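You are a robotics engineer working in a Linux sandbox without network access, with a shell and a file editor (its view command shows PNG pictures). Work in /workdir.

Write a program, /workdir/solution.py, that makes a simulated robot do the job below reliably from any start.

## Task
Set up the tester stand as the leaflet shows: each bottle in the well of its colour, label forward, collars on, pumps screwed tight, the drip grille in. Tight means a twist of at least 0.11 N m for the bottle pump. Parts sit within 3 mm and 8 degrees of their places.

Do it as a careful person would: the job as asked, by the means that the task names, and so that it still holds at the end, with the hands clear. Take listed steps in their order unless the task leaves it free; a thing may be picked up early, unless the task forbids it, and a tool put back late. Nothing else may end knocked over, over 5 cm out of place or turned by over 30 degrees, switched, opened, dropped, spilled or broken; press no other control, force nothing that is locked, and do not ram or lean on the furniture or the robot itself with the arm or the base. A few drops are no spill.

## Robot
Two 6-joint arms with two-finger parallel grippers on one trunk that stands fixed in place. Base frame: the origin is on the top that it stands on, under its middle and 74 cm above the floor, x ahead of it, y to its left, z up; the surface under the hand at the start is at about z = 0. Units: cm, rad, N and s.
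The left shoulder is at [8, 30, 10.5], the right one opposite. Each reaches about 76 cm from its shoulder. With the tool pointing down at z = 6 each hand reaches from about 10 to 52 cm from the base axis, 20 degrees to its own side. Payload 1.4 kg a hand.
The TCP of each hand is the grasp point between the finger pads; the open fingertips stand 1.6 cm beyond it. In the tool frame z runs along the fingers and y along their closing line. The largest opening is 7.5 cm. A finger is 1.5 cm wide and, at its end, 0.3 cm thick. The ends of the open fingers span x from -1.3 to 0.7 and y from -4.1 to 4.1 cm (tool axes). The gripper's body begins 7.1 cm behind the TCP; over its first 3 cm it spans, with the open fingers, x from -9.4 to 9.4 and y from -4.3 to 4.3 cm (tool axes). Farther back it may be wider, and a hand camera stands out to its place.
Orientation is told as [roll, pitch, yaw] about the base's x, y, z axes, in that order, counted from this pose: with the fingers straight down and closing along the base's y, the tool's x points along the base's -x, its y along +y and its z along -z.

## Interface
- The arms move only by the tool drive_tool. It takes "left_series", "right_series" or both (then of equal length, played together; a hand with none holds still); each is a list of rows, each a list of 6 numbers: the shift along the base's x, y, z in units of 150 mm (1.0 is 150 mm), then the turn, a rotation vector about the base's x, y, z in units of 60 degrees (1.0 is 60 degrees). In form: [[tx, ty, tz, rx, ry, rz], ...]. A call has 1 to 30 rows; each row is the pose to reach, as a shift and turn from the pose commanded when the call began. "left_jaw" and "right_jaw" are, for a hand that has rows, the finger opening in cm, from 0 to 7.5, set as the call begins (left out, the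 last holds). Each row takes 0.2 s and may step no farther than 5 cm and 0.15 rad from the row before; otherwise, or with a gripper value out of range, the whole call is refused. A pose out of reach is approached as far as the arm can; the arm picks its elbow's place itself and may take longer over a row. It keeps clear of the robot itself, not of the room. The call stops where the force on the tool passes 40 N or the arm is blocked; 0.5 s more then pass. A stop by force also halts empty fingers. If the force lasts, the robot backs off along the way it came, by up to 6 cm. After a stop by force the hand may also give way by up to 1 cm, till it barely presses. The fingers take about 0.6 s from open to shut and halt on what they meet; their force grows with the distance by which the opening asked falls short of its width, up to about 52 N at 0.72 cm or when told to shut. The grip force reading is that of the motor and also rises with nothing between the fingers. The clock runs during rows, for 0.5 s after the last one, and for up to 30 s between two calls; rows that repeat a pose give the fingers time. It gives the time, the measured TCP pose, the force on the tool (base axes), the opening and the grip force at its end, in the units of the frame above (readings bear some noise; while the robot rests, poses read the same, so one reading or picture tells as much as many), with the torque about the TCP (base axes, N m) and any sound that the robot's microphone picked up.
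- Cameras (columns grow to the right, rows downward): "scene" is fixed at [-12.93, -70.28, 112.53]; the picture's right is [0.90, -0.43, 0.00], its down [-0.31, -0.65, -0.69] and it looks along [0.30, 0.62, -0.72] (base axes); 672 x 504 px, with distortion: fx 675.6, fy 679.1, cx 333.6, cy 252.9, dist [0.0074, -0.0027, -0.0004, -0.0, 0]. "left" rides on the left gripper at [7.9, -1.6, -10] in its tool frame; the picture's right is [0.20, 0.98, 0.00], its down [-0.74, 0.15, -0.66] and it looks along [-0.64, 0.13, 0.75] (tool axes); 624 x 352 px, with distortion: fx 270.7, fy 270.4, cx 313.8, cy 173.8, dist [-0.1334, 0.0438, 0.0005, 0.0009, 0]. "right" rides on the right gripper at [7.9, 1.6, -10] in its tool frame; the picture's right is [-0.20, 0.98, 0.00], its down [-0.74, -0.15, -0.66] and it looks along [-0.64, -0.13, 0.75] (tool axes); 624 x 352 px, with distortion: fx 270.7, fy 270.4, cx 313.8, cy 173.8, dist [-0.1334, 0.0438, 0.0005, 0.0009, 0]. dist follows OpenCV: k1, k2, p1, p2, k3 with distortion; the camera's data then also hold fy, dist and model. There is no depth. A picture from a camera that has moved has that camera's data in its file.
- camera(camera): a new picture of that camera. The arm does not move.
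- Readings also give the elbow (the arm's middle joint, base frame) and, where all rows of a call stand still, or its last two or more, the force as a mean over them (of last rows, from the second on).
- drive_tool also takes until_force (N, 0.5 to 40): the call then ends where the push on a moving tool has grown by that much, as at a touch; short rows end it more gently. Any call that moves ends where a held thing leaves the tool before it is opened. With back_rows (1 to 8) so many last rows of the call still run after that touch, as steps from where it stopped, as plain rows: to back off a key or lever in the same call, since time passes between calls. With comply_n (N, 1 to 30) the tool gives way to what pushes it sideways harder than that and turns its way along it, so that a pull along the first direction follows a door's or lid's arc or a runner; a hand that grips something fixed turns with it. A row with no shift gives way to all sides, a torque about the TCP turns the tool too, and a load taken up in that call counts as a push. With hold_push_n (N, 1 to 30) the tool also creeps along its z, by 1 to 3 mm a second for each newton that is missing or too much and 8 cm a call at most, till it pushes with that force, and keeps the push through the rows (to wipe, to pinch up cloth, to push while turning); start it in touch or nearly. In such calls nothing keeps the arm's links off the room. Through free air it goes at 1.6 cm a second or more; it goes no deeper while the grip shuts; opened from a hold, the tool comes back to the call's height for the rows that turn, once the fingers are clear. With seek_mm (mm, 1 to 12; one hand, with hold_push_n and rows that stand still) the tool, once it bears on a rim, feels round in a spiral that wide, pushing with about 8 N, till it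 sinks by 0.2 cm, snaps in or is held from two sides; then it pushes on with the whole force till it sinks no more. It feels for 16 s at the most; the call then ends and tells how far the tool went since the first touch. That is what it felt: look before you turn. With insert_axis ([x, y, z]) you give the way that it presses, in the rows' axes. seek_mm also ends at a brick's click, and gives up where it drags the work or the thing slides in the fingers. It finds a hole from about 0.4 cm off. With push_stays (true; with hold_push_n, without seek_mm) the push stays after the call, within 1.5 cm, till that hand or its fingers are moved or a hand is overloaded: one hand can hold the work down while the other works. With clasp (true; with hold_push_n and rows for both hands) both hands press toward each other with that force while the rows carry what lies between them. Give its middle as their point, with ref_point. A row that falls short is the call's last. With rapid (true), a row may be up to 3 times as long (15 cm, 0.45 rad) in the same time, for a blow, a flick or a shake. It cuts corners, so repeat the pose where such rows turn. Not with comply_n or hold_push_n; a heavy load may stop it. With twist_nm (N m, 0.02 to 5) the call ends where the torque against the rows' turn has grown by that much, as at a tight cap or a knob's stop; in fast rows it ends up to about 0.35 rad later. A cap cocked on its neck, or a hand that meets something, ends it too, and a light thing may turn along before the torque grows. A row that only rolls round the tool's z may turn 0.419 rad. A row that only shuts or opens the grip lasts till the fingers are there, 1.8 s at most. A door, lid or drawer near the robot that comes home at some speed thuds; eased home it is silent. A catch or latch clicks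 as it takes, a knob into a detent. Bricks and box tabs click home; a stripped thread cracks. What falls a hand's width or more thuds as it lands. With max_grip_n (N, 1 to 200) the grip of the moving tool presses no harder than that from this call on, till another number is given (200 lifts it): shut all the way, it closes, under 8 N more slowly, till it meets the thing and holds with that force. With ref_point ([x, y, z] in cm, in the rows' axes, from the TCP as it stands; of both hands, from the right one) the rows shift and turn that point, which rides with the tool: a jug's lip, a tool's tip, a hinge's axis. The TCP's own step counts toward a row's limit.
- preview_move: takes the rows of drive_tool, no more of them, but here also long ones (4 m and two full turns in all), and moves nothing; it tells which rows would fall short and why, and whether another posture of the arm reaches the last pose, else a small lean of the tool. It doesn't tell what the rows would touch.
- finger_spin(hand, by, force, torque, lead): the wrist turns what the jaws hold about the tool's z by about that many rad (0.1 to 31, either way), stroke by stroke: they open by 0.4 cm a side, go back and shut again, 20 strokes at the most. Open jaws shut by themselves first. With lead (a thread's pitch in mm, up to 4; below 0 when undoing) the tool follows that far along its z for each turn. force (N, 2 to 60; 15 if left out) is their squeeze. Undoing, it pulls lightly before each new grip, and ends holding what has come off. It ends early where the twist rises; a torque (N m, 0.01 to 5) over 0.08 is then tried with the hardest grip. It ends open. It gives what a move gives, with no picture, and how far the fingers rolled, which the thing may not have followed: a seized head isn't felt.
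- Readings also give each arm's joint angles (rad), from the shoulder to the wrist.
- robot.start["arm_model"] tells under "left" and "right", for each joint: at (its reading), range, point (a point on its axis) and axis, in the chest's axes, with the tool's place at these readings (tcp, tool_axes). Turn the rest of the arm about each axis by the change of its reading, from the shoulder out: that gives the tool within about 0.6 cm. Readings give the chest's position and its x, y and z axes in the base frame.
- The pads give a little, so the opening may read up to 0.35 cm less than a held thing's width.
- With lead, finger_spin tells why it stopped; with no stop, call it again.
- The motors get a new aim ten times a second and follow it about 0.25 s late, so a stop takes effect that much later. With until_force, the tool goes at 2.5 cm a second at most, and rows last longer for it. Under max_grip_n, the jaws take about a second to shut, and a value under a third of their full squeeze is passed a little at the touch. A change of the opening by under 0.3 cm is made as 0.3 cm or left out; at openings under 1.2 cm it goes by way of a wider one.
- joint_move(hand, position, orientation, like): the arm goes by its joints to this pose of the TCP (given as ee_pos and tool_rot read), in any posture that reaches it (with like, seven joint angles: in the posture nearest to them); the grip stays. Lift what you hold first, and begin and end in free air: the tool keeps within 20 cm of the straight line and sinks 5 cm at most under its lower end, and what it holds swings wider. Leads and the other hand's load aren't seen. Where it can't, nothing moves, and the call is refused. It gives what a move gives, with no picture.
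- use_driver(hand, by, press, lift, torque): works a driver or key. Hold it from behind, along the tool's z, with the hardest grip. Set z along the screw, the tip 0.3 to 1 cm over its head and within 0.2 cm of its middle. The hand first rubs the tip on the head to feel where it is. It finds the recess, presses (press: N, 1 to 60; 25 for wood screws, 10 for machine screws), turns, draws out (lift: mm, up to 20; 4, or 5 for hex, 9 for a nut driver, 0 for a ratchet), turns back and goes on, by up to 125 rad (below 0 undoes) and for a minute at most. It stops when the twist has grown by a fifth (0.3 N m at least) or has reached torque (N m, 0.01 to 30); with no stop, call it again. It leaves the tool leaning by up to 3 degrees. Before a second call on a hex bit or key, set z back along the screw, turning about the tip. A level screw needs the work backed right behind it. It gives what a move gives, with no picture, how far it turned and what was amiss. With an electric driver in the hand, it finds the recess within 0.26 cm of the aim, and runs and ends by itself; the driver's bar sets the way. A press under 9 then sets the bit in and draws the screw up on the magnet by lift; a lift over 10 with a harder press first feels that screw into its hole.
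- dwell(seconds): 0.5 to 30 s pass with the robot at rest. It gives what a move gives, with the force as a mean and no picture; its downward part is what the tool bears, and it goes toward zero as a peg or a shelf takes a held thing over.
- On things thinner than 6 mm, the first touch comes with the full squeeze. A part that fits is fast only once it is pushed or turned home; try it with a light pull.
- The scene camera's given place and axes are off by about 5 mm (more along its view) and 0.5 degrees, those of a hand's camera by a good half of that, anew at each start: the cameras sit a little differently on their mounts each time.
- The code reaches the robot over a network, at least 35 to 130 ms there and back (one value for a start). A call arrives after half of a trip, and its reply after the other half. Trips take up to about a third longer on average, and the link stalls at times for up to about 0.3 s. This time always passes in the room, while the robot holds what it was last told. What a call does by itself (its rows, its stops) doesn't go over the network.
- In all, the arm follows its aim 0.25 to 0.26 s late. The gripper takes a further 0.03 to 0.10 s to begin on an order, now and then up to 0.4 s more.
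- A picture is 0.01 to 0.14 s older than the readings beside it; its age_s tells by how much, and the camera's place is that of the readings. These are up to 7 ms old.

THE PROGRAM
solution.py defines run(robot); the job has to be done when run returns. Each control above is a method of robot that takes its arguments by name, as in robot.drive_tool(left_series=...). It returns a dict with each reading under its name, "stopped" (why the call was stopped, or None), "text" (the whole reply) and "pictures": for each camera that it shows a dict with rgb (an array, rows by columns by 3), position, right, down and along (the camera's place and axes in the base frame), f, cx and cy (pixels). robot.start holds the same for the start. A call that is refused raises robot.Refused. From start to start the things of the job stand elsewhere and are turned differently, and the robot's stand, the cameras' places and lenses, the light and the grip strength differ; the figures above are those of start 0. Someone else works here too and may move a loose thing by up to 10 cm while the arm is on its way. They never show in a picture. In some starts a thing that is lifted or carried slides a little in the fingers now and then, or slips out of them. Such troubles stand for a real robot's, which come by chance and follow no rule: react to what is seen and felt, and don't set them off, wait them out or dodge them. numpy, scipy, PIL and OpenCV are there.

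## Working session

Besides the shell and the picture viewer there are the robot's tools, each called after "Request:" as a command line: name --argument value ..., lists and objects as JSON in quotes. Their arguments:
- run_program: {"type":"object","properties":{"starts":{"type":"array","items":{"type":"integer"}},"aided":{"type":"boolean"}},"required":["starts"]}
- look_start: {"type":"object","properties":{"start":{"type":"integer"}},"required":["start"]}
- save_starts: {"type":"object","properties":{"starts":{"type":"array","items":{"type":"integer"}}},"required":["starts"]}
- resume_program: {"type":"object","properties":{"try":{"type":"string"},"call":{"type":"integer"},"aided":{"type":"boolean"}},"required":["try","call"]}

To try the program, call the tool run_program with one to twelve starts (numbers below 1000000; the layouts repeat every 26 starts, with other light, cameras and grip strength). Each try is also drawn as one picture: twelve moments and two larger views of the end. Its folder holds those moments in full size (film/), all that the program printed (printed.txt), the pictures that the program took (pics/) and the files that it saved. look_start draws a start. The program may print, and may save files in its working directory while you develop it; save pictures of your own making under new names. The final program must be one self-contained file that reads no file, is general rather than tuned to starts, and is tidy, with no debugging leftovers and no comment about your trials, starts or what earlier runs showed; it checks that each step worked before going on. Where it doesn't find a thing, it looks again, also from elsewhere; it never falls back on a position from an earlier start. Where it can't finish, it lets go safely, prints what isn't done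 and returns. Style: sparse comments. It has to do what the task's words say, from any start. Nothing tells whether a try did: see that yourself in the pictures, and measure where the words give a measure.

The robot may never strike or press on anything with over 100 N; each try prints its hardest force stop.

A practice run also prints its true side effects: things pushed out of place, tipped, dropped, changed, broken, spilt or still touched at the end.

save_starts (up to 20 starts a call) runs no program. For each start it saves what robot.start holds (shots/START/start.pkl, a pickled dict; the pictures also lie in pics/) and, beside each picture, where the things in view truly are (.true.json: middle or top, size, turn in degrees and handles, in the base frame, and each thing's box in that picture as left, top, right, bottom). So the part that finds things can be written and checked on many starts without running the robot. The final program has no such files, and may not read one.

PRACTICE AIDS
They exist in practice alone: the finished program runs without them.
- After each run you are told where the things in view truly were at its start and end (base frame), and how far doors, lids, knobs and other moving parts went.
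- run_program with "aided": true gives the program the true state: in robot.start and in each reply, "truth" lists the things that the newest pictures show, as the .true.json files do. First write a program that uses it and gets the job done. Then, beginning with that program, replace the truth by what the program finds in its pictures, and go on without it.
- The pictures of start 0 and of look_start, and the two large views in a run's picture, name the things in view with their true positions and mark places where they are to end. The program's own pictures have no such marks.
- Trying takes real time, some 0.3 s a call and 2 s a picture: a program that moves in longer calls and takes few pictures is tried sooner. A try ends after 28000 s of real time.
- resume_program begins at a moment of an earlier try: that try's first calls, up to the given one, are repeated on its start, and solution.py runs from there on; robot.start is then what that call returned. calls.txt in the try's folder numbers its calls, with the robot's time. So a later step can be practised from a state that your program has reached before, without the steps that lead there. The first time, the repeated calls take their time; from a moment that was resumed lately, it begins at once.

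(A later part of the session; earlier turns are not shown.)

```bash
cd /workdir/dev; cat p9.py pa.py pb.py
```

```text
# ---------------------------------------------------------------- taking things and putting them in place

# where an opening is tried for, in units of its play: along the camera's view, and across it
BESIDE = ((0, 0), (0, 0), (-1, 0), (1, 0), (-2, 0), (2, 0), (0, 1), (0, -1))


def levelled(place, axes):
    """The place, turned about the vertical so that it matches those axes best."""
    match = axes[:2, :2] @ place[:2, :2].T
    return turned(place, math.atan2(match[1, 0] - match[0, 1], np.trace(match)) * EZ, place[:3, 3])


class Hands(Planner):
    def back_off(self, arm, distance):
        """Draws the hand back along its fingers, or as nearly so as the arm can."""
        inward = unit((arm.base - arm.tool[:3, 3]) * (1, 1, 0))
        ways = unit(-arm.tool[:3, 2] + np.array([0 * EZ, 0.5 * EZ, 0.4 * inward, -0.4 * inward, 2 * EZ]))
        tools = shifted(arm.tool, distance * np.r_[ways, 0.6 * ways])
        margins = arm.solve(inv(arm.error) @ tools)[1]
        arm.line(tools[np.minimum(margins, 0.01).argmax()], exact=False)

    def edge_away(self, arm):
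        """Takes an arm that is hemmed in a little way toward more room."""
        room, count = self.room(arm), 200
        shifts = self.random.normal(0, 1.1, (count, 3)) + self.random.uniform(0, 3, (count, 2)) @ [EZ, -arm.tool[:3, 2]]
        leans = pose(axes=rot(self.random.normal(0, 0.07, (count, 3))))
        q, margin = arm.solve(inv(arm.error) @ shifted(arm.tool @ leans, shifts))
        gaps = np.array([room.clearance(arm.q + share * (q - arm.q), arm.balls(), 0.5) for share in np.linspace(0, 1, 6)])
        unfit = (margin < 0) | (travel(arm.q, q) > 6)
        worth = gaps[-1] + 5 * (gaps.min(0) - gaps[0]) + 3 * np.minimum(margin, 0.2) - 99 * unfit
        if worth.max() > gaps[0, 0]:
            arm.glide([q[worth.argmax()]], 0.3)

    def watch(self, arm, picture):
        """Makes sure that the load lies in the hand as it did; one that has slid badly is to be put down and retaken."""
        grip = arm.grip
        if self.see_load(arm, picture) and isinstance(arm.load, Bottle) and self.read_label(arm.load, picture):
            arm.grip, arm.seized = arm.grip @ flat(0, 0, PI), arm.seized @ flat(0, 0, PI)
            raise Trouble(f"the {arm.load} has its label on the other side")
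        slid = step_between(grip, arm.grip)
        if norm(slid[:3]) > 0.8 or norm(slid[3:5]) > 0.15 or abs(slid[5]) > 0.3:
            arm.setbacks += 2 * (norm(slid[3:5]) > 0.2 if isinstance(arm.load, Pump) else norm(slid[:3]) > 1.5)
            raise Trouble(f"the {arm.load} has slid in the fingers")

    def has_risen(self, bottle, picture, rise):
        """Whether a seated bottle and its collar are rather seen that much above their seats."""
        parts = [part for part in self.seated((Bottle, Collar)) if norm((part.pose - bottle.pose)[:2, 3]) < 2]
        spread = 0.25, 0.25, 0.15, 0.03, 0.03, 0.02
        still, risen = (sum(Fit(part.draw, shifted(part.pose, up * EZ), [picture], spread, (6, 4, 2),
                                covers=self.covers(*parts)).support for part in parts) for up in (0, rise))
        return risen > 1.2 * still + 5

    def withdraw(self, arm, shift):
        """Tells whether the load came away by that shift; a pump that has caught in its thread is lowered again."""
        for bottle in self.seated(Bottle):
            if isinstance(arm.load, Pump) and norm((arm.tool @ arm.grip)[:3, 3] - point(bottle.pose, Pump.REST * EZ)) < 1.2:
                start = arm.tool
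                with contextlib.suppress(Trouble):
                    arm.line(shifted(start, 1.3 * EZ), 4)
                rise = (arm.tool - start)[2, 3]
                if rise < 0.6 or self.has_risen(bottle, self.look(arm.hand), rise):
                    with contextlib.suppress(Trouble):
                        arm.line(shifted(arm.tool, -(rise + 0.2) * EZ), 3, free=False)
                    return False
                shift = np.maximum(shift[2] - rise, 0) * EZ
        arm.line(shifted(arm.tool, shift), 6)
        return True

    def approach(self, move):
        """Brings the open fingers round the thing, looking at it twice on the way."""
        arm, thing = move.arm, move.thing
        self.go(arm, arm.solve(stations(thing, thing.pose @ move.grip, LIFT)[1])[0], move.opening)
        for back in (1.8, 0):
            planned = thing.pose
            if thing not in self.notice(self.look(arm.hand)) and not (thing.sure and (thing.failures > 1 or not back)):
                raise Trouble(f"the {thing} is not seen where it was")
            room, tool = self.room(arm, thing), thing.pose @ move.grip
            room.ground = self.level(thing) - 0.2
            q = arm.solve(inv(arm.error) @ tool[None])[0]
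            if thing.pose[:3, 0] @ planned[:3, 0] < 0.9 and not isinstance(thing, Collar):
                raise Trouble(f"the {thing} lies otherwise than it seemed")
            if (arm.solve(tool)[1] < 0.01
                    or room.clearance(q, gripper_balls(arm.hand, move.opening), 1)[0] < -0.05 - thing.daring):
                raise Trouble(f"the {thing} can't be taken as planned")
            arm.line(tool @ pose((0, 0, -back)), 6 if back else 3.5)
        arm.settle(tool, 0.25, weights=(1, 1, 1.5))
        if norm(point(arm.tool, PADS) - point(tool, PADS)) > 0.7:
            thing.tried += 2 * [(arm, tool)]
            self.back_off(arm, thing.BACK)
            raise Trouble(f"the {arm.hand} hand doesn't get to the {thing}")

    def release(self, arm, opening):
        back = arm.load.BACK
        arm.let_go(opening)
        self.back_off(arm, back)

    def pick(self, move):
        arm, thing = move.arm, move.thing
        thing.tried.append((arm, thing.pose @ move.grip))
        self.approach(move)
        grip = inv(arm.tool) @ thing.pose
        arm.jaws(0, thing.SQUEEZE)
        arm.load, arm.grip, arm.span, arm.sharp, arm.setbacks = thing, squeezed(thing, grip), arm.width, 0.8, 0
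        arm.seized = arm.grip
        if not max(move.width - 0.45, 0.12) < arm.span < move.width + 0.45:
            self.release(arm, move.opening)
            self.doubt(thing)
            raise Trouble(f"the fingers closed to {arm.span:.1f} cm on the {thing}")
        if self.withdraw(arm, self.way_out(thing)):
            self.watch(arm, self.look(arm.hand))
        else:
            thing.seated = True
            self.release(arm, move.opening)

    def rake(self, thing):
        """Draws a thing that no grip reaches nearer, under the tips of the shut fingers."""
        arm = min(self.arms.values(), key=lambda arm: norm(thing.centre - arm.base))
        thing.raked += 1
        (tool, shift), top = self.rake_for(thing, arm), thing.top
        self.go(arm, arm.solve(shifted(tool, 0.25 * shift + LIFT))[0], 0)
        self.notice(self.look(arm.hand))
        if not thing.sure or norm(thing.top - top) > 1.5:
            raise Trouble(f"the {thing} is not seen where it was")
        tool = shifted(tool, thing.top - top)
        arm.line(shifted(tool, EZ), 5, exact=False)
        shares = np.r_[np.zeros(6), np.linspace(0, 1, 22)]
        depths = np.r_[np.linspace(-0.6, 1.3, 6), np.linspace(1.5, 2.1, 3), np.full(19, 2.1)]
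        self.doubt(thing)
        arm.follow(arm.solve(inv(arm.error) @ shifted(tool, np.outer(shares, shift) - np.outer(depths, EZ)))[0], free=False)
        thing.pose = shifted(thing.pose, shift)
        arm.line(shifted(arm.tool, LIFT), exact=False)

    def height(self, arm, seat):
        return (arm.tool @ arm.grip - seat)[2, 3]

    def hover(self, arm, target, bottle, height, within):
        """Holds the load that high over its target, as the hand's camera sees both; gives the target in the base frame."""
        thing = arm.load
        on_neck = isinstance(thing, Pump) and height < 4
        lowest = (circle(1.2, 0, 4) if bottle and height < 4
                  else thing.skin[thing.skin[:, 2] < thing.skin[:, 2].min() + 0.01])
        for k in range(4):
            picture = self.look(arm.hand, bottle)
            if not on_neck:
                self.watch(arm, picture)
            seat = levelled(self.stand.pose @ target, arm.tool @ arm.grip) if bottle else self.stand.pose @ target
            tool, marks = shifted(seat, height * EZ) @ inv(arm.grip), carry(arm.grip, np.r_[lowest, [4 * EZ]])
            if arm.miss(tool, marks) < within * (1 + 0.25 * k):
                break
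            arm.settle(tool, 0.7 * within, marks)
        if arm.miss(tool, marks) > 1.0:
            arm.setbacks += 1
            raise Trouble(f"the {thing} is held up over its seat")
        return seat

    def sink(self, arm, seat, height):
        """Lowers the load step by step, with a light push where it sticks; tells whether it got there."""
        start = self.height(arm, seat)
        for level in np.linspace(start, height, 2 + int(max(start - height, 0) / 1.5))[1:]:
            for push in (0, 0.6):
                arm.line(shifted(seat, (level - push) * EZ) @ inv(arm.grip), 3, free=False)
                behind = self.height(arm, seat) - max(level, 0)
                if not 0.35 < behind < 0.95:
                    break
            if behind > 0.42:
                return False
        return True

    def pass_gate(self, arm, target, bottle, gate):
        """Takes the load through one opening; where it is held up, lifts it and tries beside."""
        along = unit(-arm.tool[:3, 0] * (1, 1, 0) + arm.tool[:3, 2] * (1, 1, 0)) @ self.stand.pose[:3, :3]
        seat = levelled(self.stand.pose @ target, arm.tool @ arm.grip) if bottle else self.stand.pose @ target
        for ahead, across in BESIDE:
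            q = arm.solve(shifted(seat, 0.3 * EZ)[None] @ inv(arm.grip))[0]
            if self.room(arm, alone=True).clearance(q, gripper_balls(arm.hand, arm.width), 0.75)[0] < -0.4:
                arm.setbacks += 1
                raise Trouble(f"the hand has no room to put the {arm.load} in as it is held")
            arm.line(shifted(seat, (gate.entry + 0.5) * EZ) @ inv(arm.grip), 4)
            offset = gate.play * (ahead * along + across * np.cross(EZ, along))
            seat = self.hover(arm, shifted(target, offset), bottle, gate.entry + 0.4, 0.5 * gate.play)
            if (self.sink(arm, seat, gate.inside)
                    or not self.withdraw(arm, (gate.entry + 0.5 - self.height(arm, seat)) * EZ)):
                return seat
        arm.setbacks += 2
        raise Trouble(f"the {arm.load} doesn't go in")

    def insert(self, arm, target, bottle):
        """Takes the load to its seat, or else straight out again."""
        thing, seat = arm.load, self.stand.pose @ target
        try:
            for gate in thing.GATES:
                seat = self.pass_gate(arm, target, bottle, gate)
            if gate.inside > thing.RELEASE + 0.2:
                self.sink(arm, seat, thing.RELEASE)
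        except Trouble:
            if self.withdraw(arm, max(thing.hover - self.height(arm, seat), 0) * EZ):
                raise
        return levelled(self.stand.pose @ target, arm.tool @ arm.grip) if bottle else self.stand.pose @ target

    def set_down(self, arm):
        """Lowers a load for which there is no place, as far as it goes, and lets it go."""
        thing, place = arm.load, arm.tool @ arm.grip
        with contextlib.suppress(Trouble):
            self.sink(arm, shifted(place, -carry(place, thing.skin)[:, 2].min() * EZ), 0)
        thing.pose = arm.tool @ arm.grip
        self.doubt(thing)
        self.release(arm, 7.5)

    def put(self, move, bottle):
        """Brings the load to the move's target, a seat or a spot on the table, and lets it go there."""
        arm, thing = move.arm, move.thing
        above = shifted(self.stand.pose @ move.target, thing.hover * EZ if move.final else LIFT)
        tilt = max(thing.tilt, angle_between(above[:3, 2], EZ), 0.2) + 0.3
        upright = (arm.grip[:3, 2], tilt) if isinstance(thing, Bottle) else None
        self.go(arm, arm.solve(above @ inv(arm.grip))[0], upright=upright)
        picture = self.look(arm.hand, bottle)
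        self.watch(arm, picture)
        if move.final:
            place = self.insert(arm, move.target, bottle)
        else:
            self.notice(picture)
            place = self.stand.pose @ move.target
            if self.gaps(thing, place[None], self.standing())[0] < 0.5:
                raise Trouble(f"the spot for the {thing} is taken")
            self.sink(arm, place, -0.7)
            arm.line(shifted(arm.tool, 0.1 * EZ), 3, free=False)
        thing.pose, thing.spread, thing.tried = place, np.diag(np.square(thing.SPREAD)) / 8, []
        self.release(arm, move.opening)
        return self.look(arm.hand, bottle)


# ---------------------------------------------------------------- screwing the pumps down

YAW_STEP, LEANS, WIDE = 5 * DEG, np.arange(0, 46, 5) * DEG, 7.3
# the grip in N, the rad a row, and the twist in N m that ends the stroke
Stroke = namedtuple("Stroke", "squeeze pace twist")
RUNNING, TIGHTENING, UNDOING = Stroke(25, 0.11, 0.15), Stroke(45, 0.035, 0.25), Stroke(45, 0.07, 0.3)


def over_head(pump, yaws, leans, lift=0.0):
    """Tool poses that have the pump's head between the pads, from above."""
    yaws, leans = np.broadcast_arrays(np.atleast_1d(yaws), leans)
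    return shifted(pinching(leaning(yaws, leans), 0 * yaws, 2.35 + lift), point(pump.pose, 3 * EZ) - 3 * EZ)


def heading(arm, thing):
    """The tool's yaw, counted on from the way that the arm points."""
    return outward(arm, thing) + wrap(math.atan2(-arm.tool[0, 1], arm.tool[1, 1]) - outward(arm, thing))


class Fitter(Hands):
    def see_pump(self, arm, pump, bottle, rolled=0.0):
        """Looks at a pump on its bottle, after the fingers have rolled that far, and counts how far it has been wound."""
        picture, before = self.look(arm.hand, bottle), yaw_of(pump.pose)
        pump.pose = levelled(bottle.pose @ pose((Pump.REST - 0.3) * EZ), pump.pose @ flat(0, 0, rolled))

        def fit():
            return Fit(pump.draw, pump.pose, [picture], (0.3, 0.3, 0.4, 0.02, 0.02, 0.02), (10, 6, 3, 2),
                       covers=self.covers(pump))

        rough = fit()
        if rough.quality > 0.3:
            pump.pose = rough.pose @ flat(0, 0, spout_turn(picture, rough.pose, set(self.of_kind(Pump)) - {pump}))
        surplus = wrap(yaw_of(pump.pose) - before - 0.92 * rolled)
        pump.wound -= 0.92 * rolled + surplus * (abs(surplus) < 0.7)
        if rough.quality <= 0.3:
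            raise Trouble("the pump is not seen on its bottle")
        pump.pose = levelled(fit().pose, pump.pose)

    def room_round(self, arm, pump, bottle, q):
        return self.room(arm, pump, bottle, alone=True).clearance(q, gripper_balls(arm.hand, WIDE))

    def stroke_for(self, arm, pump, bottle, turn):
        """The most of that turn that one stroke can give, the fingers clear of the spout: turn, first yaw, lean."""
        middle = outward(arm, pump)
        leans, yaws = grid(LEANS, middle - np.sign(turn) * np.arange(-28, 29) * YAW_STEP).T
< truncated lines 279-297 >
.../ 0.13))[1:]
            tools = over_head(pump, *(now + np.outer(shares, (yaw, lean) - now)).T, 0.3 * (shares < 1))
            path, margin = arm.solve(inv(arm.error) @ tools)
            if margin.min() > 0 and self.room_round(arm, pump, bottle, path).min() > 0:
                return arm.follow(path)
            self.back_off(arm, 3)
        q, margin = arm.solve(over_head(pump, yaw, lean + np.arange(5) * 0.12, 2.6))
        self.go(arm, q[np.minimum(margin, self.room_round(arm, pump, bottle, q) / 4).clip(max=0.06).argmax()], WIDE)
        self.see_pump(arm, pump, bottle)
        arm.line(over_head(pump, yaw, lean)[0], 4)

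    def turn_pump(self, arm, pump, bottle, turn, stroke):
        """Gives the pump one stroke of at most that turn; tells whether the twist ended it."""
        turn, yaw, lean = self.stroke_for(arm, pump, bottle, turn)
        if not turn:
            raise Trouble(f"the {arm.hand} hand can't turn the pump")
        self.straddle(arm, pump, bottle, yaw, lean)
        self.see_pump(arm, pump, bottle)
        if pump.spout_gaps(inv(pump.pose) @ over_head(pump, yaw, lean), 2.7)[0] < 0.05:
            return False
        arm.settle(over_head(pump, yaw, lean)[0], 0.2)
        arm.jaws(0, stroke.squeeze)
        axis, stopped = point(pump.pose, 3 * EZ), None
        if abs(arm.width - 2.7) < 0.3:
            tools = [shifted(turned(arm.tool, angle * EZ, axis), max(angle / (1 if turn < 0 else 20), -0.3) * EZ)
                     for angle in np.linspace(0, turn, 2 + int(abs(turn) / stroke.pace))[1:]]
            stopped = arm.send(arm.lead(arm.solve(inv(arm.error) @ np.array(tools))[0])[0], twist_nm=stroke.twist)
        rolled, held = heading(arm, pump) - yaw, abs(arm.width - 2.7) < 0.3
        arm.let_go(WIDE)
        self.see_pump(arm, pump, bottle, rolled)
        return held and "torque" in (stopped or "")

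    def screw(self, pump, bottle):
        """Runs the pump down its thread and tightens it; one that binds early is turned back, to be begun anew."""
        arm = max(self.arms.values(), key=lambda arm: np.dot(self.stroke_for(arm, pump, bottle, -PI), (-1, 0, -1))
                  - 0.4 * arm.parked + self.random.uniform(0, pump.failures))
        stops = 0
        for _ in range(24):
            left = Pump.THREAD - pump.wound
            firm = abs(left) < 0.6 or (stops > 0 and (left < 0.3 * Pump.THREAD or pump.begun_anew))
            turn = 0.9 if firm else left - 0.3 if left > 0 else PI
            stopped = self.turn_pump(arm, pump, bottle, -turn, TIGHTENING if firm else RUNNING)
            stops = stops + 1 if stopped else 0
            pump.tight = firm and stops > (1 if abs(Pump.THREAD - pump.wound) < 0.3 else 3)
            if pump.tight or stops > 3 or pump.wound > Pump.THREAD + 3 * PI:
                break
        for _ in range(5 if stops > 3 and not pump.tight else 0):
            if pump.wound > 0.3:
                self.turn_pump(arm, pump, bottle, pump.wound, UNDOING)
            pump.begun_anew = True
        self.back_off(arm, 3)
        if pump.wound > Pump.THREAD + 3 * PI and not pump.tight:
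            pump.seated, pump.wound = False, 0.0
        if not pump.tight:
            raise Trouble("the pump doesn't run down its thread")


# ---------------------------------------------------------------- the job

ORDER = Grille, Bottle, Collar, Pump
COUNTS = {Grille: 1, Bottle: 4, Collar: 4, Pump: 4}
PATIENCE = 40


class Job(Fitter):
    subject = None

    def bottle_under(self, place):
        return min(self.seated(Bottle), key=lambda bottle: norm((bottle.pose - place)[:2, 3]))

    def seats(self, thing):
        """The thing's places in the finished stand that are still empty."""
        if isinstance(thing, Grille):
            places = hinge(2, np.array([0, PI]), Stand.TROUGH)
        elif isinstance(thing, Bottle):
            places = pose(Stand.WELLS[[self.stand.colours.index(thing.colour)]])
        else:
            taken = [point(inv(self.stand.pose), other.centre) for other in self.seated(type(thing))]
            height = Pump.REST if isinstance(thing, Pump) else Bottle.SHOULDER
            places = np.concatenate([hinge(2, np.arange(24) * PI / 12, well + height * EZ)
                                     for well in Stand.WELLS if all(abs(other[0] - well[0]) > 3 for other in taken)])
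        return self.stand.pose @ places

    def due(self):
        """The kind of thing that the leaflet wants next."""
        return next((kind for kind in ORDER if len(self.seated(kind)) < COUNTS[kind]), None)

    def move_for(self, thing):
        return self.plan(thing, self.seats(thing), aside=not (thing.ready and isinstance(thing, self.due())))

    def in_the_way(self, thing):
        """The loose things that hinder the move that there would be without them."""
        everything, others = self.things, self.loose(thing)
        self.things = [other for other in everything if other not in others]
        try:
            move = self.move_for(thing)
        finally:
            self.things = everything
        places = np.r_[[thing.pose], self.seats(thing)[::6] if isinstance(thing, self.due()) else [thing.pose]]
        thing.hindered = True
        near = [other for other in others if self.gaps(thing, places, [other]).min() < 0.4]
        return near + (self.brushed(move, 1.5) if move else [])

    def choose(self):
        """The cheapest move for a thing that is due, else for a thing that is in its way."""
        things = [thing for thing in self.loose() if isinstance(thing, self.due()) and thing.sure]
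        tried, cramped = list(things), []
        while things:
            moves = sorted(filter(None, map(self.move_for, things)), key=lambda move: move.cost)
            for move in moves:
                if not (move.thing.stuck and self.brushed(move, 0.8)):
                    return move
            cramped += moves
            hindering = [other for thing in things for other in self.in_the_way(thing)]
            things = [other for other in self.loose(*tried) if other.sure and other in hindering]
            tried += things
        if cramped:
            return cramped[0]
        for thing in tried:
            thing.failures, thing.stuck = thing.failures + 1, thing.stuck + 1
            if thing.stuck % 3 == 0:
                thing.tried = []
                self.doubt(thing)
        return None

    def in_seat(self, thing, picture):
        """Whether the picture shows the thing in the seat that its pose names, and where it is; None if it isn't seen."""
        seat, covers = thing.pose, self.covers(thing)
        starts = [align_grille(picture, seat) if isinstance(thing, Grille) else seat]
        if not isinstance(thing, Grille):
            starts += [nudged(seat, np.r_[0, 0, thing.GATES[-1].entry, tilt]) for tilt in circle(0.15, 0, 4)]
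        fits = [fit_thing(thing, picture, [start], (0.4, 0.4, 0.5, 0.1, 0.1, 0.1), 0.6, covers, start) for start in starts]
        fit = max(fits, key=lambda fit: fit.support * (1.15 if fit is fits[0] else 1))
        marks = thing.skin[thing.skin[:, 2] >= 0]
        off = carry(fit.pose, marks) - carry(levelled(seat, fit.pose) if isinstance(thing, (Collar, Pump)) else seat, marks)
        if fit.quality < thing.FAINT or fit.support < 6:
            return None, seat
        return bool(np.abs(off[:, 2]).max() < thing.PROUD and norm(off[:, :2].mean(0)) < thing.ASTRAY), fit.pose

    def confirm(self, thing, picture=None):
        """Tells whether the thing is in its seat, looking from elsewhere too in doubt; else notes where it is."""
        bottle = self.bottle_under(thing.pose) if isinstance(thing, (Collar, Pump)) else None
        marks = carry(thing.pose, thing.skin[thing.skin[:, 2] >= 0][::3] * 1.2) + 0.4 * EZ
        thing.seated, visited, found = True, [], []
        for _ in range(3):
            if picture is None:
                arm, q = self.best_view(self.arms.values(), marks, lambda scales, _: np.minimum(scales, 14) ** 2, visited)
                visited.append(q)
                self.go(arm, q, 7.5)
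                picture = self.look(arm.hand, bottle)
            seated, place = self.in_seat(thing, picture)
            if seated and isinstance(thing, Pump):
                turn = spout_turn(picture, place, set(self.of_kind(Pump)) - {thing})
                thing.pose = levelled(thing.pose, place @ flat(0, 0, turn))
            if seated:
                return True
            picture = None
            found += [place] * (seated is not None)
            if len(found) == 2:
                break
        if found:
            thing.pose, thing.seated = found[-1], False
        else:
            self.doubt(thing)
        return False

    def deliver(self, thing):
        arm = self.holder(thing)
        move = self.move_for(thing) if arm.setbacks < 3 else None
        move = move or self.plan(thing, self.seats(thing), aside=True)
        if arm.setbacks > (20 if move else 12):
            return self.set_down(arm)
        if not move:
            raise Trouble(f"there is no place for the {thing} as it is held")
        on_bottle = move.final and isinstance(thing, (Collar, Pump))
        bottle = self.bottle_under(self.stand.pose @ move.target) if on_bottle else None
        picture = self.put(move, bottle)
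        if not move.final:
            if thing not in self.notice(picture) or not thing.ready:
                self.doubt(thing)
        elif not self.confirm(thing, picture):
            raise Trouble(f"the {thing} is not in its seat")

    def undone(self):
        counts = {f"{kind.__name__.lower()}(s) not in place": COUNTS[kind] - len(self.seated(kind)) for kind in ORDER}
        counts["pump(s) not tight"] = sum(not pump.tight for pump in self.seated(Pump))
        return {what: count for what, count in counts.items() if count}

    def step(self):
        """Puts down the thing that is held, or screws down a pump, or takes the next thing."""
        self.subject = next((arm.load for arm in self.arms.values() if arm.load), None)
        if self.subject:
            return self.deliver(self.subject)
        self.subject = next((pump for pump in self.seated(Pump) if not pump.tight), None)
        if self.subject:
            return self.screw(self.subject, self.bottle_under(self.subject.pose))
        due = self.due()
        if any(kind in (Bottle, due) for kind, _ in self.missing()):
            self.park_both()
            self.notice(self.look("scene"))
            self.search(Bottle, due, pictures=6)
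        move = self.choose()
        if move:
            self.subject = move.thing
            return self.pick(move)
        self.subject = next((t for t in self.loose() if isinstance(t, due) and t.sure and t.remote), None)
        if self.subject:
            return self.rake(self.subject)
        self.look_again()
        raise Trouble(f"no {due.__name__.lower()} can be taken")

    def park_both(self):
        for arm in sorted(self.arms.values(), key=lambda arm: arm.parked):
            self.park(arm)

    def look_again(self):
        """Looks for what is missing, in the empty seats too; where no picture is clear, the likeliest find counts."""
        kind = self.due()
        for thing in self.things:
            thing.merit *= 1 if thing.sure else 0.4
        self.search(*ORDER, pictures=8)
        for thing in sorted(self.of_kind(kind), key=lambda thing: -thing.merit):
            thing.sure = thing.sure or (thing.merit > 2.5 and (kind, thing.colour) in self.missing())
        for colour in [colour for other, colour in self.missing() if other is kind]:
            for place in self.seats(kind(np.eye(4), colour))[::24]:
                thing = kind(place, colour)
                if (kind, colour) in self.missing() and self.confirm(thing):
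                    thing.sure, thing.merit = True, 10.0
                    self.things.append(thing)

    def regain(self, arm):
        """The load has slipped: what still hangs in the fingers is to be put down near by, what is gone looked for."""
        thing, pads = arm.load, point(arm.tool, PADS)
        if arm.width < 0.6 or (isinstance(thing, Bottle) and pads[2] < Bottle.MOUTH + 1):
            thing.pose = flat(*pads[:2]) @ thing.rests()[0]
            self.doubt(thing)
            return self.release(arm, 7.5)
        if isinstance(thing, Bottle) and arm.width < 2.5:
            arm.grip = arm.seized = inv(arm.tool) @ flat(*pads[:2], yaw_of(arm.tool @ arm.grip), pads[2] - 10.6)
        arm.span, arm.sharp, arm.setbacks = arm.width, 1.0, arm.setbacks + 3
        self.see_load(arm, self.look(arm.hand))

    def recover(self, trouble):
        """Takes note of what went wrong, and of what has left the fingers."""
        if self.subject:
            self.subject.failures += 1
            if self.subject.failures % 4 == 0 and self.subject in self.loose():
                self.doubt(self.subject)
        for arm in self.arms.values():
            arm.setbacks += 1
            if arm.load and abs(arm.width - arm.span) > min(0.25, 0.5 * arm.span):
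                self.regain(arm)
        if isinstance(trouble, HemmedIn):
            self.edge_away(trouble.arm)

    def attempt(self, action, tries=1):
        """Tells whether the action went through, at one of so many tries."""
        mishaps = Trouble, ValueError, self.robot.Refused
        for _ in range(tries):
            try:
                action()
                return True
            except mishaps as trouble:
                print(trouble)
                with contextlib.suppress(*mishaps):
                    self.recover(trouble)
        return False

    def work(self):
        """Goes on step by step for as long as the job gets nearer to its end."""
        fewest, patience = math.inf, PATIENCE
        while self.undone() and patience:
            self.attempt(self.step)
            left = sum(self.undone().values()) + COUNTS[Pump] - len(self.seated(Pump))
            fewest, patience = min(left, fewest), PATIENCE if left < fewest else patience - 1

    def review(self):
        """The grille is the one part that nothing holds down."""
        for grille in self.seated(Grille):
            self.confirm(grille)

    def finish(self):
        """Puts down what is still held and takes both hands clear."""
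        for arm in self.arms.values():
            if arm.load:
                arm.setbacks += 3
                self.deliver(arm.load)
        self.park_both()


def run(robot):
    job = Job(robot)
    if job.attempt(job.get_bearings, 2) and job.attempt(job.calibrate_both, 4):
        job.attempt(lambda: job.search(*ORDER), 3)
        job.work()
        if not job.undone():
            job.attempt(job.review, 2)
            job.work()
        job.attempt(job.finish, 10)
    for what, count in job.undone().items():
        print(f"Not done: {count} {what}")
    if not job.undone():
        print("The tester stand is set up.")
```

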